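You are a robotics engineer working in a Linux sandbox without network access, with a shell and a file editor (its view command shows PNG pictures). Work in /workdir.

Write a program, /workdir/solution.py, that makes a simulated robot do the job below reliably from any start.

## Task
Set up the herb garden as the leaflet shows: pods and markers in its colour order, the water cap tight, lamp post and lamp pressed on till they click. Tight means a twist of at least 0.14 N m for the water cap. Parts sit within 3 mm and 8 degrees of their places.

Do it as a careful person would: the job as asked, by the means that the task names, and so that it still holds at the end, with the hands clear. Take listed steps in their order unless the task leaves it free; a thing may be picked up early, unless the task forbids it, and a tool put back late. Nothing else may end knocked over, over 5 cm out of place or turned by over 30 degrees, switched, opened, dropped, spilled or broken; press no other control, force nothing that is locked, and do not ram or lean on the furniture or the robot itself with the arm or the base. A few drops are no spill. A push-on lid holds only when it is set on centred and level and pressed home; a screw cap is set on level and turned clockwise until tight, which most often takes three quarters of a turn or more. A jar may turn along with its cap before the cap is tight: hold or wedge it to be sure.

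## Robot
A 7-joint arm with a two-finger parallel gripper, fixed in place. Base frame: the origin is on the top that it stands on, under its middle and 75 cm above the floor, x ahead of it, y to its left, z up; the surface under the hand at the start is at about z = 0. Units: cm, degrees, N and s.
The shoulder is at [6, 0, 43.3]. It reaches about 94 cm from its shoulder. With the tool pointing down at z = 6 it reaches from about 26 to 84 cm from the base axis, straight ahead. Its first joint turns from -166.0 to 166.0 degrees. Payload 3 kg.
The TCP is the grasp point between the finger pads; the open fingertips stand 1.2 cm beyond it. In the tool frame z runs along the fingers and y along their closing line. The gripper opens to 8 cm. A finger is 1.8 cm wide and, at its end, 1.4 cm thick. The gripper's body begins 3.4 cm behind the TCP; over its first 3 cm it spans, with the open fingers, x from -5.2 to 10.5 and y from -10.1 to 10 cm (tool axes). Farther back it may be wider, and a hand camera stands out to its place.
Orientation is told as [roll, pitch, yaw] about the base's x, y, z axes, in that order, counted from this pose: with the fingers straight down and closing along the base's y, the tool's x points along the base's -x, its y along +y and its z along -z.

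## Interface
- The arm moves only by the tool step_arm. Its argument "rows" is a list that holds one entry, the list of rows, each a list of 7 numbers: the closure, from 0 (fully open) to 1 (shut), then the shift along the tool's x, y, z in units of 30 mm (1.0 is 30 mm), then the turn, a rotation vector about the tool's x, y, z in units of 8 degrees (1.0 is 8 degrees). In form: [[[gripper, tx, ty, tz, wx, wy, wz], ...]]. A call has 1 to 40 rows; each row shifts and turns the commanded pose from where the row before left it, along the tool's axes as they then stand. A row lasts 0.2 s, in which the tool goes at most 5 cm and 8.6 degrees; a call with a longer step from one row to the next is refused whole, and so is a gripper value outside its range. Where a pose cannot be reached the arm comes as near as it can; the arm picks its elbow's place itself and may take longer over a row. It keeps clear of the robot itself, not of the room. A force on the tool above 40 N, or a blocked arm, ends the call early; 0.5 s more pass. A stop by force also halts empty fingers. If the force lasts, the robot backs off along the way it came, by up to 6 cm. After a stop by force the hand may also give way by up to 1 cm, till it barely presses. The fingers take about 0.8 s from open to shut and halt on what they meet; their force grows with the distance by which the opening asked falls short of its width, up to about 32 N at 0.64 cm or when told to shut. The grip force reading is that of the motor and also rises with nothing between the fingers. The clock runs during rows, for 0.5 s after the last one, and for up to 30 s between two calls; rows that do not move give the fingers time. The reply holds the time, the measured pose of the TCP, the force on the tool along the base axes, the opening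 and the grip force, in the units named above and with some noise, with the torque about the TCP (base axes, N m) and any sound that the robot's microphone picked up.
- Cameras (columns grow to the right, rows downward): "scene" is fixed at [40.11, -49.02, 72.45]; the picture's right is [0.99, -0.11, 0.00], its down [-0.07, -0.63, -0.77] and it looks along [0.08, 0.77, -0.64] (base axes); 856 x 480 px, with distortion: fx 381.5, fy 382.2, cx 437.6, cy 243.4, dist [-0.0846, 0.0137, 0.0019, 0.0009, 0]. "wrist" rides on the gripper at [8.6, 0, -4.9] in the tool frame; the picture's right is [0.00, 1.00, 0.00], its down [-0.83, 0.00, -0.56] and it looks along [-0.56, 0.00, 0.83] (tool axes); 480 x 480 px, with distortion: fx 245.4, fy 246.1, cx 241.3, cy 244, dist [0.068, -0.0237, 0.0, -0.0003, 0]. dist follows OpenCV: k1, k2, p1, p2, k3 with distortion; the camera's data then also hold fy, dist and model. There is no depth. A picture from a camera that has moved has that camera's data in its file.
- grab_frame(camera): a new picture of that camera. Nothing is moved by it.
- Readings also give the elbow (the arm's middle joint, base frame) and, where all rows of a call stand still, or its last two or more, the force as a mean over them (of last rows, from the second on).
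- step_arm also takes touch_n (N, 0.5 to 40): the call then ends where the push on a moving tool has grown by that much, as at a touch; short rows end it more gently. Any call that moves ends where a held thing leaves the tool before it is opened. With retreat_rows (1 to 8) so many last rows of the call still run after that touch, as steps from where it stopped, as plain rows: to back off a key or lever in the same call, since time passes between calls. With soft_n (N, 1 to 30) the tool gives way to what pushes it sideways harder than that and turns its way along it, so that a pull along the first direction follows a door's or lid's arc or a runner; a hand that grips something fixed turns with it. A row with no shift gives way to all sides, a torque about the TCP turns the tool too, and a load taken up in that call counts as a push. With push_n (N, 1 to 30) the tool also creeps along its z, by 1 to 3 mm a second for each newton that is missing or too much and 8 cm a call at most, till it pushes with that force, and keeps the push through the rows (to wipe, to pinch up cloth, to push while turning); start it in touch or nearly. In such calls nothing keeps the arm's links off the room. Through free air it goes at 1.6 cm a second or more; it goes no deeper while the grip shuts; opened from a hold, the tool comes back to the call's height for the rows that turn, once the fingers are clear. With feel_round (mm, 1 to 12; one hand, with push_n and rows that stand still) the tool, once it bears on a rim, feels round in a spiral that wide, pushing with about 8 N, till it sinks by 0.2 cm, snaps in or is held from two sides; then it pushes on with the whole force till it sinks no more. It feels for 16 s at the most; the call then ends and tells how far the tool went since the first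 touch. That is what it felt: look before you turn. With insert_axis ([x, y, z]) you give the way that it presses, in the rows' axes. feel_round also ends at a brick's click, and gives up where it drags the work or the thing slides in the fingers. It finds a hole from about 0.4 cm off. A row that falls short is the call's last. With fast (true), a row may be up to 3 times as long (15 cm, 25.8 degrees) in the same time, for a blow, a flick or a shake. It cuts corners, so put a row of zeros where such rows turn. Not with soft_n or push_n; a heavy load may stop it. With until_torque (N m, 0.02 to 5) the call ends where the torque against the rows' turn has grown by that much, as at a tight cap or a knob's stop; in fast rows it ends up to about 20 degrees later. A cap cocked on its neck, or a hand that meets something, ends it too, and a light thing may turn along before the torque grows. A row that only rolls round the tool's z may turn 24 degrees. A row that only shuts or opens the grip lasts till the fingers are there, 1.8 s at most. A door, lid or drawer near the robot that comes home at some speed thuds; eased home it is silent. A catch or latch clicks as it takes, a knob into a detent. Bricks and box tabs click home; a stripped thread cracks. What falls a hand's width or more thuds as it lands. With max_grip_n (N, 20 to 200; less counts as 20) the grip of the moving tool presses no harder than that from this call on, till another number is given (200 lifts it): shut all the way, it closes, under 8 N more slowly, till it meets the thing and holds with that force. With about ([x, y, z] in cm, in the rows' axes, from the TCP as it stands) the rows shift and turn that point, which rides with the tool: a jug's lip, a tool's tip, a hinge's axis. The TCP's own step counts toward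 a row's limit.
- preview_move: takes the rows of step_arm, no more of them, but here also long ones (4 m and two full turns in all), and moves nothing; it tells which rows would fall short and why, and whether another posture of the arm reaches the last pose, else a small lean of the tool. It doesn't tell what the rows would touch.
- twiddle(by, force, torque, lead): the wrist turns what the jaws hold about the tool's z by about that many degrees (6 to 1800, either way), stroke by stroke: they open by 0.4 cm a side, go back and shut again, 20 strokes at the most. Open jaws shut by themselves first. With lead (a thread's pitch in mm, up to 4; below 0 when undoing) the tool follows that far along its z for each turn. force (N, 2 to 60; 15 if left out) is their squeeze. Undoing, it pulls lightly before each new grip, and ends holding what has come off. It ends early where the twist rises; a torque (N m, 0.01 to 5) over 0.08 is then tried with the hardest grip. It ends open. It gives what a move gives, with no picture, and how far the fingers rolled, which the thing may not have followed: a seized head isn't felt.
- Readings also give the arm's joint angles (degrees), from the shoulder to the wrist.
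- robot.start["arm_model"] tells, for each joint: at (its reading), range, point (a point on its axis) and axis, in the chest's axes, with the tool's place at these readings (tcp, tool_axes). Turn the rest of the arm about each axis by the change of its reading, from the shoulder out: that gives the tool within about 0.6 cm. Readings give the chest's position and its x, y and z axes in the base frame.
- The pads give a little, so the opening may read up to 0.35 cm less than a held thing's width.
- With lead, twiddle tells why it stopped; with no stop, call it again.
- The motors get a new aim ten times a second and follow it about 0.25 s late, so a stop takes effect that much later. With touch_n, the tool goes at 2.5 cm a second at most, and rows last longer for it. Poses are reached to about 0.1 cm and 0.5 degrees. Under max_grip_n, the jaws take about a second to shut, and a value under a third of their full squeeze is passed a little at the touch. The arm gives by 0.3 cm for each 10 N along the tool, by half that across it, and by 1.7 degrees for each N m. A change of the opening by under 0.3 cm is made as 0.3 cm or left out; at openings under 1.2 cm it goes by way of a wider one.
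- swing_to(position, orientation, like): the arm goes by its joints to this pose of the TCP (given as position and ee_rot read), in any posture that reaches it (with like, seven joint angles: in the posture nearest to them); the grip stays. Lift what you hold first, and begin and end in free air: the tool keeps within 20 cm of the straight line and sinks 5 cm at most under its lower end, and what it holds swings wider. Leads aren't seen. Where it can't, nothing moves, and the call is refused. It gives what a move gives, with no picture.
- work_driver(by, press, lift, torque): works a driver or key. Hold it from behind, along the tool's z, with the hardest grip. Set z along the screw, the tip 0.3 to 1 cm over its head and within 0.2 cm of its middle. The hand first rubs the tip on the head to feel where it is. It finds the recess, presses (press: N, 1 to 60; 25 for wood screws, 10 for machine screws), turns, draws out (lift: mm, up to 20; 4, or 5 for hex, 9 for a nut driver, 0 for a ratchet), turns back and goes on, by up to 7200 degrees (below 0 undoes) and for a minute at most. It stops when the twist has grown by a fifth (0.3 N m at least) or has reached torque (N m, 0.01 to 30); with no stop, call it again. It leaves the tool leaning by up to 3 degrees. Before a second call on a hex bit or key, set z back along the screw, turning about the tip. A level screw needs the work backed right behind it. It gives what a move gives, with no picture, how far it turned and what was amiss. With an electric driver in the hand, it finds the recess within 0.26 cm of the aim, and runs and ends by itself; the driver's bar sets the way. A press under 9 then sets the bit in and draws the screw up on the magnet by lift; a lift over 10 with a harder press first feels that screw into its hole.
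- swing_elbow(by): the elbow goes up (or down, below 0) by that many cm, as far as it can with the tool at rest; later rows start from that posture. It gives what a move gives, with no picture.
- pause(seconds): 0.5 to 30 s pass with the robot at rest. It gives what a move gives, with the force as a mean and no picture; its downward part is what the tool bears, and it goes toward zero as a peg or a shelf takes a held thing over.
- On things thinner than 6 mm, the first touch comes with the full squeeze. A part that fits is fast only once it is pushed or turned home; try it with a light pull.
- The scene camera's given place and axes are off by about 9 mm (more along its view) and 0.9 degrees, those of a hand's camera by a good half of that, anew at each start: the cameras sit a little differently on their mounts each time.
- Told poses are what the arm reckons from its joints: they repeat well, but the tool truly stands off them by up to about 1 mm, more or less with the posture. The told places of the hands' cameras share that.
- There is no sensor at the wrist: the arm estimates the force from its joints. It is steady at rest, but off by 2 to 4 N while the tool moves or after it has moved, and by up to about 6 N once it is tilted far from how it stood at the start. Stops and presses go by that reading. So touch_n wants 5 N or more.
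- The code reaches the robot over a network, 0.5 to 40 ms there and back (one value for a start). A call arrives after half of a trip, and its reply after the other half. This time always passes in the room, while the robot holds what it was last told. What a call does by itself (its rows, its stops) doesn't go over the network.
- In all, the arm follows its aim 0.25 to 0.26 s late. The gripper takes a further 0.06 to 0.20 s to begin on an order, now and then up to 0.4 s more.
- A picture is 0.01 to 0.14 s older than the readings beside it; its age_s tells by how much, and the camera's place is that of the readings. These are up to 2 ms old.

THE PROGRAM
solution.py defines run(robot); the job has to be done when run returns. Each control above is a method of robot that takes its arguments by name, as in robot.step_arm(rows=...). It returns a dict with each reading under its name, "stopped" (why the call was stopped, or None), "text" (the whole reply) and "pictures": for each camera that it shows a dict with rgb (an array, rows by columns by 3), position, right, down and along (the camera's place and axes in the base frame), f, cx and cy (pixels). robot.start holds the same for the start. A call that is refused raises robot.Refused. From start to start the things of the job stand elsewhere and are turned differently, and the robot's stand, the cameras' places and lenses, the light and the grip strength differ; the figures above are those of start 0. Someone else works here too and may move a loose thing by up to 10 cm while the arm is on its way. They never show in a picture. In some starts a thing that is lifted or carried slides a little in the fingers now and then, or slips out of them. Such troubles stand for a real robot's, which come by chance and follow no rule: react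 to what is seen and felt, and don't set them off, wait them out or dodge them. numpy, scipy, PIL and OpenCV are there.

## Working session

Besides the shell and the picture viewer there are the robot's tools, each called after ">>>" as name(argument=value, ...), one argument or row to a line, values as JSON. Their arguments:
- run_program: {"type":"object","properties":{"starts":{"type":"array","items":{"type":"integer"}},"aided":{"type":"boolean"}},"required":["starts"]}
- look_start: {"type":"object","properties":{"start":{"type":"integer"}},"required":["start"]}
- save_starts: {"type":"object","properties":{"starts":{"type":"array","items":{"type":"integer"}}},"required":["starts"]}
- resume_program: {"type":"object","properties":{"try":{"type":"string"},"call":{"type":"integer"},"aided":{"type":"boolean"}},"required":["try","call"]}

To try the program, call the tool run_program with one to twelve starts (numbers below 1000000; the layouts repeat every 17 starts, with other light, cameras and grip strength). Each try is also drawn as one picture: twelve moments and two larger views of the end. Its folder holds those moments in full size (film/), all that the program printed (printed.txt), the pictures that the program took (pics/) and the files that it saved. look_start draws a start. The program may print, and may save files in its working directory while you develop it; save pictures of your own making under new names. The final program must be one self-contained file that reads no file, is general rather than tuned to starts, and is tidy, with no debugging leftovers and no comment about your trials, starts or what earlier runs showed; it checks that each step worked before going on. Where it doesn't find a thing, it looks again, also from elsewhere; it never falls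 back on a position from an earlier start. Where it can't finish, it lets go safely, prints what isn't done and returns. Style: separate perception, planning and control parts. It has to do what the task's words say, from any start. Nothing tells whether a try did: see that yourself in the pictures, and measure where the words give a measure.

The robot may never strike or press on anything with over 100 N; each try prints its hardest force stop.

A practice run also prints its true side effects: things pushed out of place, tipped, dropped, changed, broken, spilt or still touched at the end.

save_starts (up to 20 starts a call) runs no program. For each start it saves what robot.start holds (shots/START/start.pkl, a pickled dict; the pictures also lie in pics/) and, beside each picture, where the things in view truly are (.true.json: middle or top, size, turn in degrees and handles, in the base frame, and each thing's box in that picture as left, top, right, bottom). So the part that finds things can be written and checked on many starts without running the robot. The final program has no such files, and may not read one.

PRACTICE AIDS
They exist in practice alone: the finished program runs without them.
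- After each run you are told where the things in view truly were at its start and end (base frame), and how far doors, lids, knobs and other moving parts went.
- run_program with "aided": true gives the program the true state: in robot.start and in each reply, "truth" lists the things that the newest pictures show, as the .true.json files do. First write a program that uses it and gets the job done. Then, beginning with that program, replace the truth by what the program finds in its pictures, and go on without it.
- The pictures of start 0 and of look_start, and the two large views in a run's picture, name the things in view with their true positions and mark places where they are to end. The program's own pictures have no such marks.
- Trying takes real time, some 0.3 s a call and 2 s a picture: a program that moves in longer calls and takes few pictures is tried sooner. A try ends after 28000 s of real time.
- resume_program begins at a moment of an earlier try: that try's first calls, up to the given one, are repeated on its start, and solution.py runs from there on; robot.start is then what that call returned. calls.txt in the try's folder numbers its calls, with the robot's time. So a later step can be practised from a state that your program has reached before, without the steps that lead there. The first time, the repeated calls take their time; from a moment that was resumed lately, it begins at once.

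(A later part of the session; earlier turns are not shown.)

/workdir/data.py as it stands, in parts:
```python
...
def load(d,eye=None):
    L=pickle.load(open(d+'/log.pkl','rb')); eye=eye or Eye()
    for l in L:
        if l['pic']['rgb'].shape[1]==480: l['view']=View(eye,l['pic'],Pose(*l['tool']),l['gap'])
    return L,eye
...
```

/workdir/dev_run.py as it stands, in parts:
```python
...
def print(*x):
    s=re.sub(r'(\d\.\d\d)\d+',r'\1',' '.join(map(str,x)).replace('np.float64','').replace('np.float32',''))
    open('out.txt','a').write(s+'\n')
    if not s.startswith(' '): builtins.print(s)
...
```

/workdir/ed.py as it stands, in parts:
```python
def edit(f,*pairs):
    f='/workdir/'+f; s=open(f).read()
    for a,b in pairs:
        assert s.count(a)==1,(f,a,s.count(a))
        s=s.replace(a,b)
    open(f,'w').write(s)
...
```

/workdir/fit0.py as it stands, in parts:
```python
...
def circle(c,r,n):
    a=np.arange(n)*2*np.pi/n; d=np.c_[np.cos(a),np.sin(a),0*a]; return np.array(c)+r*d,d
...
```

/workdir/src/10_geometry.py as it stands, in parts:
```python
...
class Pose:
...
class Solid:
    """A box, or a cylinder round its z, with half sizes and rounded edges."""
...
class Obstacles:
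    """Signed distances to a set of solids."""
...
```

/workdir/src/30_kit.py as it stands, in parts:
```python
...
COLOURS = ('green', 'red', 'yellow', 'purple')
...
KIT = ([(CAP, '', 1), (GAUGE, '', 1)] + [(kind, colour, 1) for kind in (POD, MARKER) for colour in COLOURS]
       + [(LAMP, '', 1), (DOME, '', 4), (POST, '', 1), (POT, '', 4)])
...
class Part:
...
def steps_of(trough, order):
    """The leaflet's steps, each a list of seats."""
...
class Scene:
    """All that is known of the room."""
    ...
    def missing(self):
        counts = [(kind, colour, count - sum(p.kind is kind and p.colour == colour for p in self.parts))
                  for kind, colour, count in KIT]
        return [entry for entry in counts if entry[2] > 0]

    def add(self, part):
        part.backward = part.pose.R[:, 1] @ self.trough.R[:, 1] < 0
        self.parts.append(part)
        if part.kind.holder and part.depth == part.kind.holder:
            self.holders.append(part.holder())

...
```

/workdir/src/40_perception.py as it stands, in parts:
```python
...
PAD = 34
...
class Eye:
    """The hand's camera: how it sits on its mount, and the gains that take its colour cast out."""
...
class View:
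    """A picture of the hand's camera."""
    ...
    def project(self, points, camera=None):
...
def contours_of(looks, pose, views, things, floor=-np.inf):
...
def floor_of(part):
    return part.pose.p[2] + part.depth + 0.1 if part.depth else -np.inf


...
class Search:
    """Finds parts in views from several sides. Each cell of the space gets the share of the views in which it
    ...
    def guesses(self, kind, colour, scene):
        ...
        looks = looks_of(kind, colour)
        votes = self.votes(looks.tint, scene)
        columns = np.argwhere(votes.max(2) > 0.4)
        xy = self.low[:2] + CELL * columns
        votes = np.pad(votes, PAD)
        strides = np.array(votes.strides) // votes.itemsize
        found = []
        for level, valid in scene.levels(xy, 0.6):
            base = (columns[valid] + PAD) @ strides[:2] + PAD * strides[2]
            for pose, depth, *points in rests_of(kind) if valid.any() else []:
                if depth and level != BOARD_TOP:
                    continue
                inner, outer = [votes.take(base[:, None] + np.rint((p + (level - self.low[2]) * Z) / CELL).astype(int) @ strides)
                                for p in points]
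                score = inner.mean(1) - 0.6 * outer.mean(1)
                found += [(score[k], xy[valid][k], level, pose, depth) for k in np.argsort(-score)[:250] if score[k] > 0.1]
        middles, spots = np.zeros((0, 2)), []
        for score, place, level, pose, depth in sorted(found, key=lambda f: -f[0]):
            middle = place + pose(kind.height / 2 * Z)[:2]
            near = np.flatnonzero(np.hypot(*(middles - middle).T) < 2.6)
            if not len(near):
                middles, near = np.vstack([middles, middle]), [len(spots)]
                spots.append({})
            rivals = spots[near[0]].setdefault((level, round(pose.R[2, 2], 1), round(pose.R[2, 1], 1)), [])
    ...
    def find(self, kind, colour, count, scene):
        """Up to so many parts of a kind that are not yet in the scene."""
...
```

>>> run_program(
  starts=[18,39,34,38,40,47],
)

```text
start 18: the program did not end by itself; ended at 20 s after 22 calls; force stops 0; side effects: none; picture: runs/023_start18/film.png
truly, at the start (base frame, cm): net pot middle [29.5, 42.5, 4.1], turned 151.0 degrees; seed pod middle [11.2, 45.9, 3.4], turned 143.0 degrees; pod dome middle [31.0, -9.6, 3.4], turned -90.0 degrees; herb marker middle [18.0, -5.8, 3.4], turned -90.0 degrees; net pot middle [14.0, 36.9, 4.1], turned -12.0 degrees; seed pod middle [22.8, 35.4, 4.6], turned -156.0 degrees; pod dome middle [29.3, -17.3, 3.4], turned 35.0 degrees; herb marker middle [18.0, 4.2, 3.4], turned -90.0 degrees; net pot middle [41.3, 49.2, 4.1], turned -94.0 degrees; seed pod middle [8.2, 29.7, 3.4], turned -51.0 degrees; pod dome middle [38.9, -14.6, 3.4], turned 138.0 degrees; herb marker middle [18.0, -10.8, 3.4], turned -90.0 degrees; net pot middle [18.4, 45.2, 4.1], turned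 90.0 degrees; seed pod middle [26.6, 27.7, 4.6], turned 169.0 degrees; pod dome middle [46.5, -16.5, 3.4], turned -10.0 degrees; herb marker middle [18.0, -0.8, 3.4], turned -90.0 degrees
truly, at the end (base frame, cm): net pot middle [29.5, 42.5, 4.1], turned 151.0 degrees; seed pod middle [11.2, 45.9, 3.4], turned 143.0 degrees; pod dome middle [31.0, -9.6, 3.4], turned -90.0 degrees; herb marker middle [18.0, -5.8, 3.4], turned -90.0 degrees; net pot middle [14.0, 36.9, 4.1], turned -12.0 degrees; seed pod middle [22.8, 35.4, 4.6], turned -156.0 degrees; pod dome middle [29.3, -17.3, 3.4], turned 35.0 degrees; herb marker middle [18.0, 4.2, 3.4], turned -90.0 degrees; net pot middle [41.3, 49.2, 4.1], turned -94.0 degrees; seed pod middle [8.2, 29.7, 3.4], turned -51.0 degrees; pod dome middle [38.9, -14.6, 3.4], turned 138.0 degrees; herb marker middle [18.0, -10.8, 3.4], turned -90.0 degrees; net pot middle [18.4, 45.2, 4.1], turned 90.0 degrees; seed pod middle [26.6, 27.7, 4.6], turned 169.0 degrees; pod dome middle [46.5, -16.5, 3.4], turned -10.0 degrees; herb marker middle [18.0, -0.8, 3.4], turned -90.0 degrees

start 39: the program did not end by itself; ended at 1474 s after 702 calls; force stops 0; side effects: none; picture: runs/023_start39/film.png
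truly, at the start (base frame, cm): net pot middle [31.0, 54.2, 4.1], turned -90.0 degrees; seed pod middle [17.5, 41.2, 4.6], turned 98.0 degrees; pod dome middle [31.0, -4.6, 3.4], turned -90.0 degrees; herb marker middle [18.0, -0.8, 3.4], turned -90.0 degrees; net pot middle [10.9, 47.3, 2.9], turned -118.0 degrees; seed pod middle [30.5, 45.3, 4.6], turned 71.0 degrees; pod dome middle [30.8, -15.3, 3.4], turned 5.0 degrees; herb marker middle [18.0, 9.2, 3.4], turned -90.0 degrees; net pot middle [39.1, 51.2, 4.1], turned -112.0 degrees; seed pod middle [36.1, 43.7, 4.6], turned -81.0 degrees; pod dome middle [38.0, -5.4, 3.4], turned -170.0 degrees; herb marker middle [18.0, -5.8, 3.4], turned -90.0 degrees; net pot middle [24.0, 43.2, 4.1], turned -165.0 degrees; seed pod middle [22.2, 32.2, 4.6], turned 44.0 degrees; pod dome middle [44.2, -15.7, 3.4], turned 8.0 degrees; herb marker middle [18.0, 4.2, 3.4], turned -90.0 degrees
truly, at the end (base frame, cm): net pot middle [35.8, 27.6, 7.3], turned -112.0 degrees; seed pod middle [35.8, 34.8, 8.2], turned 81.0 degrees; pod dome middle [35.8, 13.2, 11.4], turned 158.0 degrees; herb marker middle [34.1, 8.1, 10.7], turned 86.0 degrees; net pot middle [35.8, 34.7, 7.3], turned -156.0 degrees; seed pod middle [35.8, 27.6, 8.2], turned 130.0 degrees; pod dome middle [35.8, 34.8, 11.4], turned 115.0 degrees; herb marker middle [17.9, 8.6, 3.4], turned -90.0 degrees; net pot middle [35.8, 20.3, 7.3], turned -126.0 degrees; seed pod middle [35.8, 20.3, 8.2], turned -93.0 degrees; pod dome middle [35.9, 20.2, 11.4], turned -67.0 degrees; herb marker middle [31.1, 20.3, 9.2], turned -90.0 degrees; net pot middle [35.8, 13.2, 7.3], turned -133.0 degrees; seed pod middle [35.9, 13.2, 8.2], turned -12.0 degrees; pod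 dome middle [35.9, 27.7, 11.4], turned 68.0 degrees; herb marker middle [18.0, 3.7, 3.4], turned -90.0 degrees
852 s: the red marker was missed: the fingers closed to 1.9 cm on the red marker
1020 s: the green marker did not go in
1067 s: the green marker is no longer where it was
1114 s: a dome is not to be seen
1141 s: a pod is not to be seen
1172 s: a pod is not to be seen
1202 s: a pod is not to be seen
1233 s: a pod is not to be seen
1261 s: a pod is not to be seen
1296 s: a pod is not to be seen
1327 s: a pod is not to be seen
1361 s: a pod is not to be seen
1412 s: a net pot is not to be seen
1452 s: a net pot is not to be seen
WATCHDOG

start 34: the program did not end by itself; ended at 1661 s after 826 calls; force stops 0; side effects: none; picture: runs/023_start34/film.png
truly, at the start (base frame, cm): net pot middle [25.4, 48.7, 4.1], turned 117.0 degrees; seed pod middle [17.6, 34.5, 4.6], turned -75.0 degrees; pod dome middle [32.6, -8.0, 3.4], turned 73.0 degrees; net pot middle [6.6, 42.5, 2.4], turned 102.0 degrees; seed pod middle [26.2, 41.3, 4.6], turned 55.0 degrees; pod dome middle [31.7, -22.2, 3.4], turned 171.0 degrees; herb marker middle [18.0, 4.2, 3.4], turned -90.0 degrees; net pot middle [39.5, 49.2, 4.1], turned -90.0 degrees; seed pod middle [10.1, 33.0, 3.4], turned 128.0 degrees; pod dome middle [39.5, -9.6, 3.4], turned -90.0 degrees; net pot middle [35.4, 40.8, 4.1], turned -115.0 degrees; seed pod middle [26.5, 28.6, 4.6], turned 96.0 degrees; pod dome middle [41.1, -18.0, 3.4], turned -90.0 degrees; float gauge middle [22.5, -17.8, 6.2], turned -90.0 degrees; water cap middle [17.5, 11.2, 2.2], turned -90.0 degrees; lamp post middle [17.5, 19.7, 9.6], turned -90.0 degrees
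truly, at the end (base frame, cm): net pot middle [36.0, 16.1, 7.3], turned 97.0 degrees; seed pod middle [36.1, 30.5, 8.2], turned -96.0 degrees; seed pod middle [36.0, 23.3, 8.2], turned 33.0 degrees; pod dome middle [36.0, 30.5, 11.4], turned -69.0 degrees; herb marker middle [31.2, 23.2, 9.2], turned -90.0 degrees; net pot middle [36.0, 30.5, 7.3], turned -110.0 degrees; seed pod middle [36.0, 16.1, 8.2], turned 47.0 degrees; pod dome middle [36.0, 16.1, 11.4], turned 30.0 degrees; herb marker middle [31.3, 16.1, 9.2], turned -90.0 degrees; net pot middle [35.9, 23.3, 7.3], turned -137.0 degrees; pod dome middle [35.9, 23.4, 11.4], turned -17.0 degrees; lamp post middle [17.5, 19.7, 9.6], turned -90.0 degrees; lamp bar middle [24.5, 8.7, 2.6], turned -90.0 degrees; red tea towel middle [22.1, 77.4, 3.2], its own corners [[17.4, 90.4, 0.1], [20.3, 74.5, 0.1], [26.9, 72.1, 0.7], [23.8, 84.0, 6.5]], 14% lying open; herb trough middle [36.1, 15.7, 5.7], turned -90.0 degrees; herb garden board middle [39.0, 15.7, 1.8], turned -90.0 degrees
509 s: the yellow pod slipped out of the fingers
solution.py:1736: UserWarning: Gimbal lock detected. Setting third angle to zero since it is not possible to uniquely determine all angles.
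  arrived = self.swing(router, q)
987 s: the green marker slipped out of the fingers
1079 s: the purple marker slipped out of the fingers
1141 s: the fingers met something on their way down
1157 s: no way to [18.3  4.2  5.6]
1157 s: no way to [18.8  4.4  6. ]
1195 s: no way to [17.   4.4  5.4]
1302 s: no way was found to take a marker
1374 s: a marker is not to be seen
1404 s: a marker is not to be seen
1431 s: a marker is not to be seen
1461 s: a marker is not to be seen
1486 s: a marker is not to be seen
1512 s: a marker is not to be seen
1539 s: a marker is not to be seen
1571 s: a marker is not to be seen
1606 s: a marker is not to be seen
1634 s: a marker is not to be seen
WATCHDOG

start 38: the program did not end by itself; ended at 1758 s after 766 calls; force stops 0; side effects: none; picture: runs/023_start38/film.png
truly, at the start (base frame, cm): net pot middle [31.0, 54.2, 4.1], turned -90.0 degrees; seed pod middle [9.6, 34.9, 3.4], turned -124.0 degrees; pod dome middle [31.7, -8.4, 3.4], turned -102.0 degrees; herb marker middle [18.0, -0.8, 3.4], turned -90.0 degrees; net pot middle [14.6, 50.7, 4.1], turned 93.0 degrees; seed pod middle [17.7, 37.8, 4.6], turned 147.0 degrees; pod dome middle [31.6, -16.8, 3.4], turned 117.0 degrees; herb marker middle [18.0, 9.2, 3.4], turned -90.0 degrees; net pot middle [39.5, 54.2, 4.1], turned -90.0 degrees; seed pod middle [26.8, 45.1, 4.6], turned -44.0 degrees; pod dome middle [39.6, -6.0, 3.4], turned -143.0 degrees; herb marker middle [18.0, -5.8, 3.4], turned -90.0 degrees; net pot middle [36.4, 47.2, 4.1], turned -80.0 degrees; seed pod middle [11.1, 41.8, 3.4], turned -10.0 degrees; pod dome middle [35.4, -20.2, 2.2], turned -6.0 degrees; herb marker middle [18.0, 4.2, 3.4], turned -90.0 degrees
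truly, at the end (base frame, cm): net pot middle [35.9, 28.2, 7.3], turned -111.0 degrees; seed pod middle [36.0, 35.4, 8.2], turned -164.0 degrees; pod dome middle [36.0, 28.2, 11.4], turned -2.0 degrees; herb marker middle [31.3, 35.3, 9.2], turned -90.0 degrees; net pot middle [36.0, 35.4, 7.3], turned 63.0 degrees; seed pod middle [35.9, 28.2, 8.2], turned 137.0 degrees; pod dome middle [36.0, 21.0, 11.4], turned -143.0 degrees; herb marker middle [20.3, 13.8, 1.5], turned -176.0 degrees; net pot middle [36.0, 21.0, 7.3], turned -109.0 degrees; seed pod middle [36.0, 21.0, 8.2], turned -74.0 degrees; pod dome middle [36.0, 35.4, 11.4], turned -163.0 degrees; herb marker middle [31.2, 20.9, 9.2], turned -90.0 degrees; net pot middle [36.0, 13.8, 7.3], turned -97.0 degrees; seed pod middle [36.1, 13.8, 8.2], turned -79.0 degrees; pod dome middle [36.1, 13.8, 11.4], turned -111.0 degrees; herb marker middle [31.2, 13.7, 9.2], turned -90.0 degrees
990 s: the red marker slipped out of the fingers
1186 s: no way was found to take a marker
1206 s: no way was found to take a marker
1225 s: no way was found to take a marker
1248 s: no way was found to take a marker
1271 s: no way was found to take a marker
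1291 s: no way was found to take a marker
1314 s: no way was found to take a marker
1334 s: no way was found to take a marker
1355 s: no way was found to take a marker
1376 s: no way was found to take a marker
1400 s: no way was found to take a marker
1420 s: no way was found to take a marker
1444 s: no way was found to take a marker
1464 s: no way was found to take a marker
1487 s: no way was found to take a marker
1514 s: no way was found to take a marker
1534 s: no way was found to take a marker
1560 s: no way was found to take a marker
1581 s: no way was found to take a marker
1604 s: no way was found to take a marker
1630 s: no way was found to take a marker
1655 s: no way was found to take a marker
1684 s: no way was found to take a marker
1710 s: no way was found to take a marker
1733 s: no way was found to take a marker
WATCHDOG

start 40: the simulator could not run this start; take another

start 47: the program did not end by itself; ended at 1732 s after 673 calls; force stops 0; side effects: none; picture: runs/023_start47/film.png
truly, at the start (base frame, cm): net pot middle [31.0, 54.2, 4.1], turned -90.0 degrees; seed pod middle [30.6, 47.2, 4.6], turned -1.0 degrees; pod dome middle [31.0, -4.6, 3.4], turned -90.0 degrees; herb marker middle [18.0, -0.8, 3.4], turned -90.0 degrees; net pot middle [11.0, 48.8, 2.9], turned -40.0 degrees; seed pod middle [7.1, 36.1, 1.6], turned -89.0 degrees; pod dome middle [36.9, -12.9, 3.4], turned -135.0 degrees; net pot middle [39.5, 54.2, 4.1], turned -90.0 degrees; seed pod middle [21.5, 47.9, 4.6], turned -141.0 degrees; pod dome middle [37.9, -4.6, 3.4], turned -13.0 degrees; herb marker middle [18.0, -5.8, 3.4], turned -90.0 degrees; net pot middle [39.5, 46.0, 4.1], turned -90.0 degrees; seed pod middle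 [23.3, 38.2, 4.6], turned -72.0 degrees; pod dome middle [47.9, -11.9, 3.4], turned -176.0 degrees; float gauge middle [22.5, -12.8, 6.2], turned -90.0 degrees; water cap middle [17.5, 16.2, 2.2], turned -90.0 degrees
truly, at the end (base frame, cm): net pot middle [35.6, 14.5, 7.3], turned -120.0 degrees; seed pod middle [35.8, 36.1, 8.2], turned -12.0 degrees; pod dome middle [35.7, 14.5, 11.4], turned -121.0 degrees; herb marker middle [17.6, 0.2, 3.4], turned -91.0 degrees; net pot middle [35.8, 36.1, 7.3], turned -41.0 degrees; seed pod middle [35.8, 28.9, 8.2], turned 110.0 degrees; pod dome middle [35.8, 28.9, 11.4], turned -76.0 degrees; herb marker middle [17.7, 10.1, 3.4], turned -91.0 degrees; net pot middle [35.7, 21.7, 7.3], turned -110.0 degrees; seed pod middle [35.6, 21.7, 8.2], turned -172.0 degrees; pod dome middle [35.7, 21.6, 11.4], turned 86.0 degrees; herb marker middle [31.0, 21.7, 9.2], turned -90.0 degrees; net pot middle [35.8, 29.0, 7.3], turned -153.0 degrees; seed pod middle [35.7, 14.6, 8.2], turned -103.0 degrees; pod dome middle [35.8, 36.1, 11.4], turned -77.0 degrees; herb marker middle [17.6, 5.1, 3.4], turned -91.0 degrees
835 s: the green marker was missed: the fingers closed to 1.2 cm on the green marker
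903 s: the red marker stands otherwise than thought
931 s: the lamp post is no longer where it was
981 s: the fingers met something on their way down
985 s: no way to [18.2 10.1  5.2]
1048 s: the fingers met something on their way down
1052 s: no way to [17.  10.   5.6]
1088 s: no way to [18.4 10.   5. ]
1122 s: the fingers met something on their way down
1156 s: the fingers met something on their way down
1190 s: the fingers met something on their way down
1240 s: the fingers met something on their way down
1288 s: the fingers met something on their way down
1334 s: the fingers met something on their way down
1371 s: the fingers met something on their way down
1411 s: no way to [18.2  9.9  5.6]
1457 s: the fingers met something on their way down
1507 s: the fingers met something on their way down
1574 s: the fingers met something on their way down
1628 s: the fingers met something on their way down
1692 s: the fingers met something on their way down
WATCHDOG
```

```bash
cd /workdir && ls runs/023_start18 runs/023_start40 2>&1; cat runs/023_start18/printed.txt | tail -5; tail -5 runs/023_start18/out.txt; tail -3 runs/023_start18/calls.txt; cat runs/023_start40/printed.txt | tail -5; tail -5 runs/023_start40/out.txt
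```

```text
runs/023_start18:
calls.txt
film
film.png
log.pk
out.txt
pics
printed.txt
solution.py

runs/023_start40:
log.pk
out.txt
pics
printed.txt
solution.py
      found purple pod [26.59 27.73  4.6 ] axis [0. 0. 1.] yaw 0 0.0 True
      found green marker [18.07 -5.75  3.4 ] axis [0. 0. 1.] yaw 0 1.5 True
      found red marker [18.04  4.24  3.4 ] axis [0. 0. 1.] yaw 0 1.5 True
      found yellow marker [ 18.04 -10.75   3.4 ] axis [0. 0. 1.] yaw 0 1.5 True
      found purple marker [18.05 -0.77  3.4 ] axis [0. 0. 1.] yaw 0 1.5 True
20 18.4 s grab_frame
21 20.3 s swing_to
22 20.3 s grab_frame
      found purple pod [ 6.97 44.52  1.58] axis [-1.    0.02 -0.  ] yaw 126 0.0 False
      found green marker [17.94 -0.83  3.4 ] axis [0. 0. 1.] yaw 0 1.5 True
      found red marker [17.89  9.17  3.4 ] axis [0. 0. 1.] yaw 0 1.5 True
      found yellow marker [17.92 -5.82  3.4 ] axis [0. 0. 1.] yaw 0 1.5 True
      found purple marker [17.92  4.16  3.4 ] axis [0. 0. 1.] yaw 0 1.5 True
```

```bash
cd /workdir && for s in 39 34 38 47; do echo "== $s"; grep -E "^  ==|^[0-9]" runs/023_start$s/out.txt | head -24 | cut -c1-110; done
```

```text
== 39
  == 19 s (real 742) net pot [11.07 47.26  2.9 ] seat score -0.5 width 5.20
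  == 62 s (real 814) net pot [31.06 54.07  4.1 ] seat score -0.6 width 5.20
  == 110 s (real 888) net pot [39.11 51.13  4.1 ] seat score -0.8 width 5.20
  == 180 s (real 1026) net pot [24.08 43.13  4.1 ] seat score -1.3 width 5.20
  == 238 s (real 1144) green pod [17.56 41.18  4.6 ] seat score -0.6 width 3.30
  == 304 s (real 1245) purple pod [22.25 32.19  4.6 ] seat score -1.3 width 3.30
  == 357 s (real 1323) red pod [30.55 45.27  4.6 ] seat score -0.8 width 3.30
  == 418 s (real 1401) yellow pod [36.14 43.68  4.6 ] seat score -1.0 width 3.30
  == 476 s (real 1474) dome [ 30.79 -15.25   3.4 ] seat score 0.5 width 4.40
  == 521 s (real 1547) dome [ 44.1  -15.65   3.4 ] seat score 0.7 width 4.40
  == 566 s (real 1637) dome [37.96 -5.34  3.4 ] seat score 0.1 width 4.40
  == 614 s (real 1741) dome [31.02 -4.54  3.4 ] seat score 0.1 width 4.40
  == 698 s (real 1967) yellow marker [17.99 -5.75  3.4 ] station score -8.5 width 3.59
  == 751 s (real 2039) yellow marker [33.82  6.1  10.45] seat score -0.9 width 3.60
  == 809 s (real 2158) red marker [18.01  9.26  3.4 ] station score -7.0 width 3.59
852 s: the red marker was missed: the fingers closed to 1.9 cm on the red marker
  == 879 s (real 2287) green marker [18.01 -0.75  3.4 ] station score -9.8 width 3.59
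1020 s: the green marker did not go in
  == 1054 s (real 2734) green marker [33.82  6.1  10.45] seat score -0.8 width 3.60
1067 s: the green marker is no longer where it was
1114 s: a dome is not to be seen
1141 s: a pod is not to be seen
1172 s: a pod is not to be seen
1202 s: a pod is not to be seen
== 34
  == 18 s (real 750) net pot [39.46 49.23  4.1 ] seat score -0.6 width 5.20
  == 73 s (real 845) net pot [35.35 40.79  4.1 ] seat score -0.8 width 5.20
  == 126 s (real 927) net pot [25.37 48.73  4.1 ] seat score -1.0 width 5.20
  == 187 s (real 1021) net pot [ 6.62 42.56  2.29] station score -0.6 width 5.20
  == 234 s (real 1094) net pot [ 53.95 -15.87   4.1 ] seat score -2.1 width 5.20
  == 299 s (real 1223) red pod [26.15 41.35  4.6 ] seat score -0.9 width 3.30
  == 348 s (real 1289) purple pod [26.45 28.62  4.6 ] seat score -1.3 width 3.30
  == 412 s (real 1405) green pod [17.55 34.53  4.6 ] seat score -0.7 width 3.30
  == 471 s (real 1476) yellow pod [10.05 33.04  3.4 ] seat score -1.3 width 3.30
509 s: the yellow pod slipped out of the fingers
  == 536 s (real 1541) yellow pod [25.78 42.85  2.73] station score -5.4 width 3.30
  == 582 s (real 1609) yellow pod [19.46 39.64  4.6 ] seat score -1.2 width 3.30
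  == 635 s (real 1689) dome [ 31.66 -22.14   3.4 ] seat score 0.6 width 4.40
  == 683 s (real 1772) dome [ 41.01 -17.93   3.4 ] seat score 0.6 width 4.40
  == 745 s (real 1926) dome [39.42 -9.52  3.4 ] seat score -0.4 width 4.40
  == 792 s (real 2011) dome [32.57 -7.9   3.4 ] seat score -0.1 width 4.40
  == 839 s (real 2107) yellow marker [ 17.99 -10.78   3.4 ] station score -5.1 width 3.46
  == 903 s (real 2204) yellow marker [33.75  1.13 10.45] seat score -0.9 width 3.60
  == 953 s (real 2315) green marker [18.01 -5.79  3.4 ] station score -7.6 width 3.59
987 s: the green marker slipped out of the fingers
  == 1021 s (real 2427) purple marker [18.   -0.78  3.4 ] station score -9.5 width 3.53
1079 s: the purple marker slipped out of the fingers
  == 1105 s (real 2555) red marker [17.98  4.23  3.4 ] station score -4.6 width 3.60
1141 s: the fingers met something on their way down
== 38
  == 43 s (real 805) net pot [14.6  50.55  4.1 ] seat score -0.5 width 5.20
  == 106 s (real 891) net pot [30.96 54.01  4.1 ] seat score -0.6 width 5.20
  == 160 s (real 971) net pot [39.42 54.03  4.1 ] seat score -0.8 width 5.20
  == 208 s (real 1053) net pot [36.33 47.03  4.1 ] seat score -1.3 width 5.20
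  == 254 s (real 1124) yellow pod [26.74 44.98  4.6 ] seat score -1.0 width 3.30
  == 304 s (real 1198) red pod [17.63 37.69  4.6 ] seat score -0.7 width 3.30
  == 353 s (real 1267) green pod [ 9.52 34.77  3.4 ] seat score -0.7 width 3.30
  == 404 s (real 1343) purple pod [11.05 41.68  3.4 ] seat score -1.3 width 3.30
  == 464 s (real 1414) dome [39.48 -6.07  3.4 ] seat score 0.4 width 4.40
  == 505 s (real 1474) dome [31.64 -8.46  3.4 ] seat score -0.0 width 4.40
  == 555 s (real 1547) dome [ 31.5  -16.85   3.4 ] seat score 0.3 width 4.40
  == 615 s (real 1639) dome [ 35.13 -20.26   2.14] station score -1.4 width 4.40
  == 676 s (real 1728) dome [ 46.3  -12.57   3.4 ] seat score 0.3 width 4.40
  == 724 s (real 1815) yellow marker [17.91 -5.9   3.4 ] station score -8.6 width 3.59
  == 786 s (real 1895) yellow marker [33.72  5.98 10.45] seat score -0.9 width 3.60
  == 833 s (real 1987) green marker [17.93 -0.9   3.4 ] station score -9.3 width 3.59
  == 895 s (real 2080) green marker [33.72  5.98 10.45] seat score -1.5 width 3.60
  == 957 s (real 2207) red marker [17.92  9.1   3.4 ] station score -7.4 width 3.59
990 s: the red marker slipped out of the fingers
  == 1013 s (real 2299) purple marker [17.93  4.1   3.4 ] station score -3.6 width 3.60
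  == 1069 s (real 2410) purple marker [33.72  5.98 10.45] seat score -0.4 width 3.60
  == 1128 s (real 2518) water cap [17.42 16.08  2.1 ] station score -4.5 width 3.60
1186 s: no way was found to take a marker
1206 s: no way was found to take a marker
== 47
  == 20 s (real 740) net pot [10.95 48.7   2.9 ] seat score -0.6 width 5.20
  == 62 s (real 807) net pot [39.45 45.92  4.1 ] seat score -0.7 width 5.20
  == 124 s (real 918) net pot [39.44 54.1   4.1 ] seat score -0.8 width 5.20
  == 166 s (real 983) net pot [30.96 54.1   4.1 ] seat score -1.2 width 5.20
  == 215 s (real 1062) purple pod [23.25 38.14  4.6 ] seat score -1.4 width 3.30
  == 269 s (real 1142) green pod [30.56 47.14  4.6 ] seat score -0.5 width 3.30
  == 326 s (real 1224) yellow pod [21.46 47.83  4.6 ] seat score -1.0 width 3.30
  == 393 s (real 1316) red pod [ 7.01 35.98  1.59] station score -1.5 width 3.30
  == 436 s (real 1371) red pod [17.97 40.03  4.6 ] seat score -0.6 width 3.30
  == 498 s (real 1457) dome [ 47.79 -11.98   3.4 ] seat score 0.7 width 4.40
  == 542 s (real 1514) dome [ 36.86 -12.96   3.4 ] seat score 0.6 width 4.40
  == 590 s (real 1603) dome [37.86 -4.59  3.4 ] seat score -0.1 width 4.40
  == 639 s (real 1685) dome [31.   -4.63  3.4 ] seat score 0.1 width 4.40
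  == 698 s (real 1791) yellow marker [17.98 -5.88  3.4 ] station score -8.6 width 3.59
  == 759 s (real 1867) yellow marker [33.78  6.04 10.45] seat score -0.9 width 3.60
  == 801 s (real 1937) green marker [18.02 -0.91  3.4 ] station score -9.0 width 3.59
835 s: the green marker was missed: the fingers closed to 1.2 cm on the green marker
  == 876 s (real 2056) red marker [17.98  9.09  3.4 ] station score -7.6 width 3.59
903 s: the red marker stands otherwise than thought
  == 906 s (real 2094) red marker [17.72 10.07  3.4 ] seat score -6.0 width 3.60
931 s: the lamp post is no longer where it was
  == 952 s (real 2167) red marker [17.73 10.11  3.4 ] seat score -5.9 width 3.60
981 s: the fingers met something on their way down
  == 985 s (real 2227) red marker [17.71 10.07  3.4 ] station score -1.5 width 3.60
```

```bash
cd /workdir && free -m; cat /sys/fs/cgroup/memory.max 2>/dev/null; cat lib.py; cat lm.py; cat sv.sh; cat tmp/plan.py; grep -n -A22 "== 809" runs/023_start39/out.txt | cut -c1-170
```

```text
               total        used        free      shared  buff/cache   available
Mem:            3984         342        3673          13         186        3642
Swap:              0           0           0
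import glob,time,sys,pickle
for _f in sorted(glob.glob('/workdir/src/[0-9]*.py')): exec(compile(open(_f).read(),_f,'exec'))
exec(open('/workdir/dev_world.py').read())
np.set_printoptions(suppress=True,linewidth=180,precision=2)
"""lm.py run ids... : montage of logged pictures"""
import sys,pickle,glob,cv2,numpy as np,argparse
from mont import mont
a=argparse.ArgumentParser(); a.add_argument('run'); a.add_argument('ids',nargs='*',type=int); a.add_argument('-c',type=int,default=4); a.add_argument('-s',type=float,default=0.8); a.add_argument('-g',type=float,default=0.8); a.add_argument('-w',default='0,0,480,480')
a=a.parse_args(); d=sorted(glob.glob('runs/*'))[-1] if a.run=='-' else glob.glob(f'runs/{int(a.run):03d}_*')[0]
L=pickle.load(open(d+'/log.pkl','rb')); x,y,w,h=map(int,a.w.split(',')); ims=[]
for i in a.ids or range(len(L)):
    im=L[i]['pic']['rgb'][...,::-1]
    im=im[y:y+h,x:x+w] if im.shape[1]==480 else cv2.resize(im,(w,w*480//856))
    im=cv2.resize((255*(im/255.)**a.g).astype(np.uint8),None,fx=a.s,fy=a.s,interpolation=cv2.INTER_CUBIC if a.s>1 else cv2.INTER_AREA)
    cv2.putText(im,f"{i} {L[i]['tag']}",(3,13),0,0.45,(0,255,255),1); ims.append(im)
mont(ims,'tmp/m.png',a.c)
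#!/bin/bash
timeout 560 python3 -c "exec(open('tmp/sv.py').read())" 2>&1 | sed 's/np.float64//g; s/\([0-9]\.[0-9][0-9]\)[0-9]*/\1/g; s/[()]//g'
exec(open('lib.py').read())
import json,os
def layout(s):
    dy=5*(s in (4,5,6,8,12,13)); sc=known_scene([],dy); T={}
    fs=glob.glob('shots/%d/pics/*.true.json'%s); ts=[t for f in fs for t in json.load(open(f))['things']]
    for d in glob.glob('runs/021_start*')+['runs/020_start6','runs/020_start11']:
        if int(d.split('start')[1])%17==s: ts+=[t for l in pickle.load(open(d+'/log.pkl','rb')) for t in l['truth'] or []]
    for t in ts:
        k={'net pot':POT,'seed pod':POD,'pod dome':DOME}.get(t['name'])
        if k and all(np.linalg.norm(np.array(t['centre'])-p.middle)>1.5 for p in sc.parts):
            R=np.eye(3)
            if t['tilt']>45: R=about(2,(t['yaw']-90)%180+180 if k is DOME else (t['yaw'])%180+90)@about(1,t['tilt'])
            sc.parts.append(Part(k,Pose(np.array(t['centre'])-R[:,2]*k.height/2,R),COLOURS[sum(p.kind is POD for p in sc.parts)%4] if k is POD else ''))
    f='tmp/parts_%d.pkl'%s
    if os.path.exists(f):
        for n,c,d,p,R in pickle.load(open(f,'rb')):
            for q in sc.parts:
                if q.kind.name==n and not q.upright and np.linalg.norm(q.middle-p-R[:,2]*q.kind.height/2)<1:
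                    if q.kind is DOME and R[1,2]>0: continue
                    q.pose=Pose(q.middle-R[:,2]*q.kind.height/2,R)
    sc.steps=steps_of(sc.trough,COLOURS); return sc
_p=print
VERB=os.environ.get('V')
def print(*a):
    if VERB: _p(*a)
for s in map(int,os.environ['S'].split()):
    sc=layout(s); out=[]; t0=time.time()
    for step in sc.steps[int(os.environ.get('A',0)):int(os.environ.get('B',9))]:
        for _ in range(12):
            seats=[x for x in step if not x.part]
            if not seats: break
            if not any((p.kind,p.colour)==(x.kind,x.colour) for p in sc.loose() for x in seats): out.append('(no %s)'%seats[0].kind.name); break
            t=time.time(); m=plan_move(sc,seats,[])
            if not m: out.append('NOPLAN '+seats[0].kind.name); break
            if VERB: tell(sc,m.part,m.transfer)
            out.append('%s%s%s %.0f%s'%(str(m.part)[:3],'' if m.part.upright else '_','' if m.seat else '>st',m.transfer.score,' %.0fs'%(time.time()-t) if time.time()-t>5 else ''))
            m.part.pose=m.transfer.place.goal; m.part.depth=m.lead; m.part.parkings+=1
            if m.seat: m.seat.part=m.part
    _p(s,'%.0fs'%(time.time()-t0),', '.join(out),flush=True)
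271:  == 809 s (real 2158) red marker [18.01  9.26  3.4 ] station score -7.0 width 3.59
272-     access p=[18.75  9.53  5.4 ] yaw 20 pitch 40 roll 0 leg [2.  1.5 4.9] [127.  70. -68. 158.  73.  91. -43.]
273-     access p=[34.53  5.77 12.45] yaw -25 pitch 40 roll 0 leg [0.  0.  5.4] [-44.   9.  45. 152.  13.  59.  17.]
274-        pic 71 reach_for 828.7
275-      locate red marker [ 0.11 -0.02  0.  ] [ 0.    0.   -0.35] 0.90 28 / 0.90 28
276-        pic 72 reach_for 834.5
277-      locate red marker [-0.01 -0.03  0.  ] [ 0.    0.   -0.12] 0.91 65 / 0.85 37
278-852 s: the red marker was missed: the fingers closed to 1.9 cm on the red marker
279-        pic 73 look_round 860.2
280-        pic 74 look_round 872.6
281-        pic 75 look_round 878.7
282-      found red marker [18.03  8.72  3.4 ] axis [0. 0. 1.] yaw -1 1.5 True
283-   missing []
284-      option green marker seat 1 None
285-      option red marker seat 1 None
286-      option purple marker seat 1 None
287-      option green marker station 24 -9.8
288-  == 879 s (real 2287) green marker [18.01 -0.75  3.4 ] station score -9.8 width 3.59
289-     access p=[18.69 -0.99  5.  ] yaw 160 pitch -24 roll 0 leg [ 2.5 -0.2  4.9] [   1.   32.  -17.  151. -154.  -25.  -22.]
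290-     access p=[33.57  5.42 12.05] yaw 70 pitch -24 roll 0 leg [0.  0.  5.4] [ -67.   19.   46.  157. -136.  -15.   44.]
291-        pic 76 reach_for 900.6
292-      locate green marker [ 0.07 -0.62  0.  ] [ 0.   0.  -0.9] 0.71 37 / 0.71 37
293-      weak lamp [24.52 13.73  2.55] Match(share=(0.38), visible=(73.6), views=0)
```

```bash
cd /workdir && cat > lg.py <<'EOF'
"""Helpers for log.pk files. exec after lib.py."""
import builtins,re
def tell_reply(*a): pass
def rundir(run,start=None): return glob.glob('/workdir/runs/%03d_start%s'%(run,start if start is not None else '*'))[0]
def entries(d):
    L=[]; f=open(d+'/log.pk','rb')
    for _ in range(5000):
        try: L.append(pickle.load(f))
        except Exception: break
    return L
KINDS={k.name:k for k,_,_ in KIT}
def eye_of(e): return Eye(Pose(*e['mount']),e['balance'])
def view_of(e,eye=None): return View(eye or eye_of(e),dict(e['pic'],rgb=cv2.imdecode(e['pic']['rgb'],1)),Pose(*e['tool']),e['gap'])
def scene_of(e):
    sc=Scene(Pose(*e['trough']),unseen=0)
    sc.parts=[Part(KINDS[n],Pose(p,R),c,d) for n,c,d,p,R in e['parts']]
    sc.holders=[Solid(Pose(p,R),h) for p,R,h in e['holders']]
    sc.steps=steps_of(sc.trough,COLOURS)
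    for s in sc.seats:
        s.part=next((p for p in sc.parts if p.kind is s.kind and np.linalg.norm(p.pose.p-s.pose.p)<0.6),None)
    return sc
def held_of(e):
    if e['held']: n,c,p,R=e['held']; return Part(KINDS[n],Pose(*e['tool'])*Pose(p,R),c)
def picture(e,win=None,scale=1.0,over=True,gamma=0.8,label='',extra=()):
    v=view_of(e); im=cv2.imdecode(e['pic']['rgb'],1)[...,::-1]
    x,y,w,h=win or (0,0,480,480)
    im=cv2.resize((255*(im[y:y+h,x:x+w]/255.)**gamma).astype(np.uint8),None,fx=scale,fy=scale,interpolation=cv2.INTER_CUBIC if scale>1 else cv2.INTER_AREA)
    if over and e['trough']:
        for part in scene_of(e).parts+[held_of(e)]*bool(e['held'])+list(extra):
            for c in contours_of(part.looks,part.pose,[v],Obstacles([]),floor_of(part)):
                for u in (v.project(part.pose(c.points))-[x,y]+0.5)*scale-0.5: cv2.circle(im,tuple(int(round(t)) for t in u),0 if scale<1.5 else 1,(255,0,255) if part in extra else (255,255,0),-1)
    cv2.putText(im,label+' %s %.0f'%(e['tag'],e['t']),(3,13),0,0.45,(0,255,255),1); return im
def sheet(ims,cols,f='/workdir/tmp/m.png'):
    h=max(i.shape[0] for i in ims); w=max(i.shape[1] for i in ims); rows=-(-len(ims)//cols)
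    M=np.zeros((rows*h,cols*w,3),np.uint8)
    for k,i in enumerate(ims): M[k//cols*h:k//cols*h+i.shape[0],k%cols*w:k%cols*w+i.shape[1]]=i
    cv2.imwrite(f,M)
def print(*x,**k): builtins.print(re.sub(r'(\d\.\d\d)\d+',r'\1',' '.join(map(str,x)).replace('np.float64','').replace('np.float32','')),flush=True)
EOF
cat > pv.py <<'EOF'
# pv.sh RUN start:id,id ... [-c cols -s scale -w x,y,w,h -n]
import argparse,sys
exec(open('/workdir/lib.py').read()); exec(open('/workdir/lg.py').read())
a=argparse.ArgumentParser(); a.add_argument('run',type=int); a.add_argument('ids',nargs='*'); a.add_argument('-c',type=int,default=4); a.add_argument('-s',type=float,default=0.8); a.add_argument('-w',default='0,0,480,480'); a.add_argument('-n',action='store_true')
a=a.parse_args(); ims=[]
for spec in a.ids:
    s,ids=spec.split(':'); L=entries(rundir(a.run,s))
    ims+=[picture(L[int(i)],tuple(map(int,a.w.split(','))),a.s,not a.n,label='%s:%s'%(s,i)) for i in ids.split(',')]
sheet(ims,a.c)
EOF
cat > pv.sh <<'EOF'
#!/bin/bash
cd /workdir; timeout 300 python3 -c "exec(open('pv.py').read())" "$@"
EOF
chmod +x pv.sh
cat > tmp/mem.py <<'EOF'
exec(open('lib.py').read()); exec(open('lg.py').read())
import resource
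M=lambda:resource.getrusage(0).ru_maxrss//1024
print('start',M())
L=entries(rundir(23,39)); eye=eye_of(L[12]); views=[view_of(e,eye) for e in L[:11]]; sc=Scene(Pose(*L[12]['trough']),unseen=0); del L
print('views',M()); t=time.process_time()
s=Search(views); print('search',M(),time.process_time()-t)
for kind,c,n in KIT:
    for p in s.find(kind,c,n,sc): sc.add(p)
    print(kind.name,M(),time.process_time()-t)
print(sc.missing())
EOF
timeout 300 python3 -c "exec(open('tmp/mem.py').read())"
for s in 34:953 34:1021 38:957 47:801; do grep -A12 "== ${s#*:} s" runs/023_start${s%:*}/out.txt | cut -c1-150; done
```

```text
start 93
views 192
search 285 2.85
water cap 285 4.17
float gauge 285 4.79
pod 285 6.17
pod 308 7.47
pod 331 8.72
pod 356 10.11
marker 379 11.08
marker 388 12.05
marker 397 13.26
marker 406 14.51
lamp 961 21.44
dome 961 24.92
lamp post 961 29.87
net pot 961 33.40
[]
  == 953 s (real 2315) green marker [18.01 -5.79  3.4 ] station score -7.6 width 3.59
     access p=[18.69 -6.03  4.6 ] yaw 160 pitch -24 roll 0 leg [0.  0.  5.5] [  -3.   33.  -25.  152. -154.  -24.  -34.]
     access p=[33.34  0.54 11.65] yaw 55 pitch -24 roll 0 leg [0.  0.  5.4] [ -87.   22.   56.  157. -146.  -11.   59.]
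        pic 84 reach_for 968.7
      locate green marker [0.05 0.01 0.  ] [ 0.    0.   -0.49] 0.87 45 / 0.87 45
        pic 85 reach_for 975.5
      locate green marker [ 0.01 -0.02  0.  ] [ 0.    0.   -0.61] 0.91 106 / 0.91 61
        986.7 [22.34 -0.86 11.46] F [1.9, 0.1, -1.1] gap 0.0 ['stopped: the held thing left the tool']
987 s: the green marker slipped out of the fingers
      refused [-118.5  -21.6  110.5  152.4 -135.2  -30.3   91.5] [-110.86   47.54   92.98  164.48  -69.73   52.55   26.  ]
      refused [-117.2   25.5  103.5  167.2  -50.1   34.    13.9] [-108.4    61.89   80.93  163.59  -68.89   76.17   48.  ]
        pic 86 look_round 1006.2
        pic 87 look_round 1013.5
  == 1021 s (real 2427) purple marker [18.   -0.78  3.4 ] station score -9.5 width 3.53
     access p=[18.6  -1.05  5.4 ] yaw 156 pitch -40 roll 0 leg [ 1.7 -0.8  5.2] [-123.   75.   64.  164.  -75.   88. -121.]
     access p=[34.14  0.6  12.45] yaw 126 pitch -40 roll 0 leg [0.  0.  5.4] [  33.    4.  -45.  157.   34.   58. -166.]
      refused [-138.1  -26.3  108.4  160.6 -118.8  -28.5  -96.4] [-105.47   55.64   78.79  163.85  -74.78   57.66 -112.  ]
      refused [-118.3   54.7   79.4  136.4 -133.2   22.2 -120.4] [-122.58   75.37   64.44  164.46  -74.86   88.18 -121.  ]
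        pic 89 reach_for 1060.9
      locate purple marker [ 0.12 -0.06  0.  ] [0.   0.   0.95] 0.77 46 / 0.77 46
        pic 90 reach_for 1065.2
      locate purple marker [ 0.01 -0.02  0.  ] [ 0.    0.   -0.28] 0.79 108 / 0.77 62
        1078.8 [22.79 -2.48 13.81] F [1.3, -1.7, -0.2] gap 0.0 ['stopped: the held thing left the tool']
1079 s: the purple marker slipped out of the fingers
      refused [ -86.3   20.3   57.7  168.1  -19.2   43.6 -154.5] [-109.51   41.91   82.15  164.34  -56.43   59.29   40.  ]
        pic 91 look_round 1091.6
  == 957 s (real 2207) red marker [17.92  9.1   3.4 ] station score -7.4 width 3.59
     access p=[18.65  9.37  5.4 ] yaw 21 pitch 40 roll 0 leg [2.  1.5 4.9] [133.  83. -69. 158.  79. 104. -46.]
     access p=[34.43  5.65 12.45] yaw -25 pitch 40 roll 0 leg [0.  0.  5.4] [ 36.   7. -33. 151.  24.  62.   8.]
        pic 93 reach_for 973.0
      locate red marker [0.05 0.01 0.  ] [ 0.    0.   -0.64] 0.91 30 / 0.91 30
        pic 94 reach_for 976.4
      locate red marker [ 0.01 -0.02  0.  ] [0.   0.   0.08] 0.83 71 / 0.72 41
        989.7 [32.    8.03 18.34] F [1.0, 0.8, -2.0] gap 0.0 ['stopped: the held thing left the tool']
990 s: the red marker slipped out of the fingers
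        pic 95 look_round 999.1
        pic 96 look_round 1006.7
        pic 97 look_round 1013.0
      found red marker [20.16 13.73  1.51] axis [ 0.08 -1.   -0.  ] yaw -66 0.0 False
  == 801 s (real 1937) green marker [18.02 -0.91  3.4 ] station score -9.0 width 3.59
     access p=[18.7  -1.16  5.2 ] yaw 160 pitch -28 roll 0 leg [ 2.4 -0.2  4.9] [  -2.   35.  -13.  147. -159.  -29.  -16.]
     access p=[33.53  5.36 12.25] yaw 70 pitch -28 roll 0 leg [0.  0.  5.4] [ -73.   22.   47.  158. -132.  -16.   35.]
        pic 72 reach_for 814.6
      locate green marker [0.05 0.02 0.  ] [ 0.    0.   -1.19] 0.82 39 / 0.82 39
        pic 73 reach_for 823.0
      locate green marker [-0.02 -0.01  0.  ] [ 0.    0.   -0.06] 0.78 96 / 0.70 57
835 s: the green marker was missed: the fingers closed to 1.2 cm on the green marker
        pic 74 look_round 847.1
      refused [-32.3  -1.4  23.2 155.5 -12.5  57.4  -9.7] [-49.79  56.83  74.35 164.15 -71.96  90.22  28.  ]
      refused [-51.5  -8.7  47.  154.7  -8.9  58.7 -27.3] [-55.43  76.36  74.08 163.17 -79.47 108.47  32.  ]
      refused [  4.6 -23.7 -16.4 150.3 -29.6  47.   -4.4] [ 130.21  -56.83 -105.65  164.15  -71.96   90.22   28.  ]
        pic 75 look_round 868.1
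```

```bash
cd /workdir && cat ed.py && python3 - <<'EOF'
exec(open('ed.py').read())
edit('src/40_perception.py',("""            base = (columns[valid] + PAD) @ strides[:2] + PAD * strides[2]
""","""            places, base = xy[valid], (columns[valid] + PAD) @ strides[:2] + PAD * strides[2]
"""),("(score[k], xy[valid][k], level","(score[k], places[k], level"))
EOF
timeout 300 python3 -c "exec(open('tmp/mem.py').read())" | tail -5; grep -n -A32 "== 879 s" runs/023_start39/out.txt | tail -27| cut -c1-150; ./pv.sh 23 39:72,77,78 47:73 34:85,90 38:94,85 -w 100,130,280,260 -s 1.4 -n
```

```text
def edit(f,*pairs):
    f='/workdir/'+f; s=open(f).read()
    for a,b in pairs:
        assert s.count(a)==1,(f,a,s.count(a))
        s=s.replace(a,b)
    open(f,'w').write(s)
def between(f,a,b,new):
    f='/workdir/'+f; s=open(f).read(); assert s.count(a)==1,(a,s.count(a)); i=s.index(a); j=s.index(b,i) if b else len(s)
    open(f,'w').write(s[:i]+new+s[j:])
lamp 434 18.13
dome 484 21.25
lamp post 506 25.61
net pot 513 29.12
[]
294-        pic 77 reach_for 906.4
295-      locate green marker [-0.    0.01  0.  ] [ 0.    0.   -0.97] 0.79 89 / 0.79 52
296-        pic 78 check_held 918.5
297-         held: staying 0.85 slid 0.89 foot [ 0.09  0.32 -0.04] turn [-0.36 -3.75  0.26]
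298-        929.0 [33.51  5.43 13.68] F [0.2, -0.3, 2.1] gap 3.45 ['stopped in row 8: TOUCH']
299-      lowered 1.62 of 1.65
300-        932.9 [33.56  5.7  13.51] F [-0.3, 0.5, 0.4] gap 0.5 ['the tool went since the first touch: [0.04, 0.27, -0.16]', 'stopped in row 3: the h
301-      felt 1.45 off [-0.04  0.28  1.45]
302-        pic 79 check_held 938.1
303-         held: staying 0.00 slid 0.10 foot [-0.02 -0.03 -0.34] turn [ 0.    0.11 -0.  ]
304-        945.2 [33.48  5.61 13.45] F [1.3, 3.1, 2.3] gap 0.5 ['stopped in row 11: TOUCH']
305-      lowered 1.40 of 1.65
306-        962.4 [33.4   5.17 12.95] F [-1.2, -7.0, 11.8] gap 0.5 ['the tool went since the first touch: [-0.02, -0.44, -0.46]']
307-      felt 0.89 off [ 0.02 -0.38  0.89]
308-        pic 80 check_held 967.9
309-         held: staying 0.04 slid 0.09 foot [-0.04 -0.6   0.15] turn [-0.   10.98 -0.  ]
310-        975.9 [33.77  5.29 13.13] F [0.4, 1.5, 2.3] gap 0.5 ['stopped in row 13: TOUCH']
311-      lowered 1.07 of 1.65
312-        993.2 [34.09  5.66 13.01] F [-1.7, 1.6, 10.7] gap 0.5 ['the tool went since the first touch: [0.35, 0.38, -0.1]']
313-      felt 0.96 off [0.34 0.31 0.96]
314-        pic 81 check_held 1000.1
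315-         held: staying 0.02 slid 0.08 foot [ 0.03  0.02 -0.13] turn [-0.   -0.05  0.  ]
316-        1009.6 [33.27  5.61 14.02] F [-0.1, -0.8, 0.4] gap 0.5 ['stopped in row 4: TOUCH']
317-      lowered 1.96 of 1.65
318-        1015.8 [33.42  5.95 13.09] F [0.5, -0.6, 2.9] gap 0.53 ['the tool went since the first touch: [0.18, 0.35, -0.93]', 'stopped in row 3: it 
319-      felt 1.05 off [0.22 0.37 1.05]
320-1020 s: the green marker did not go in
```

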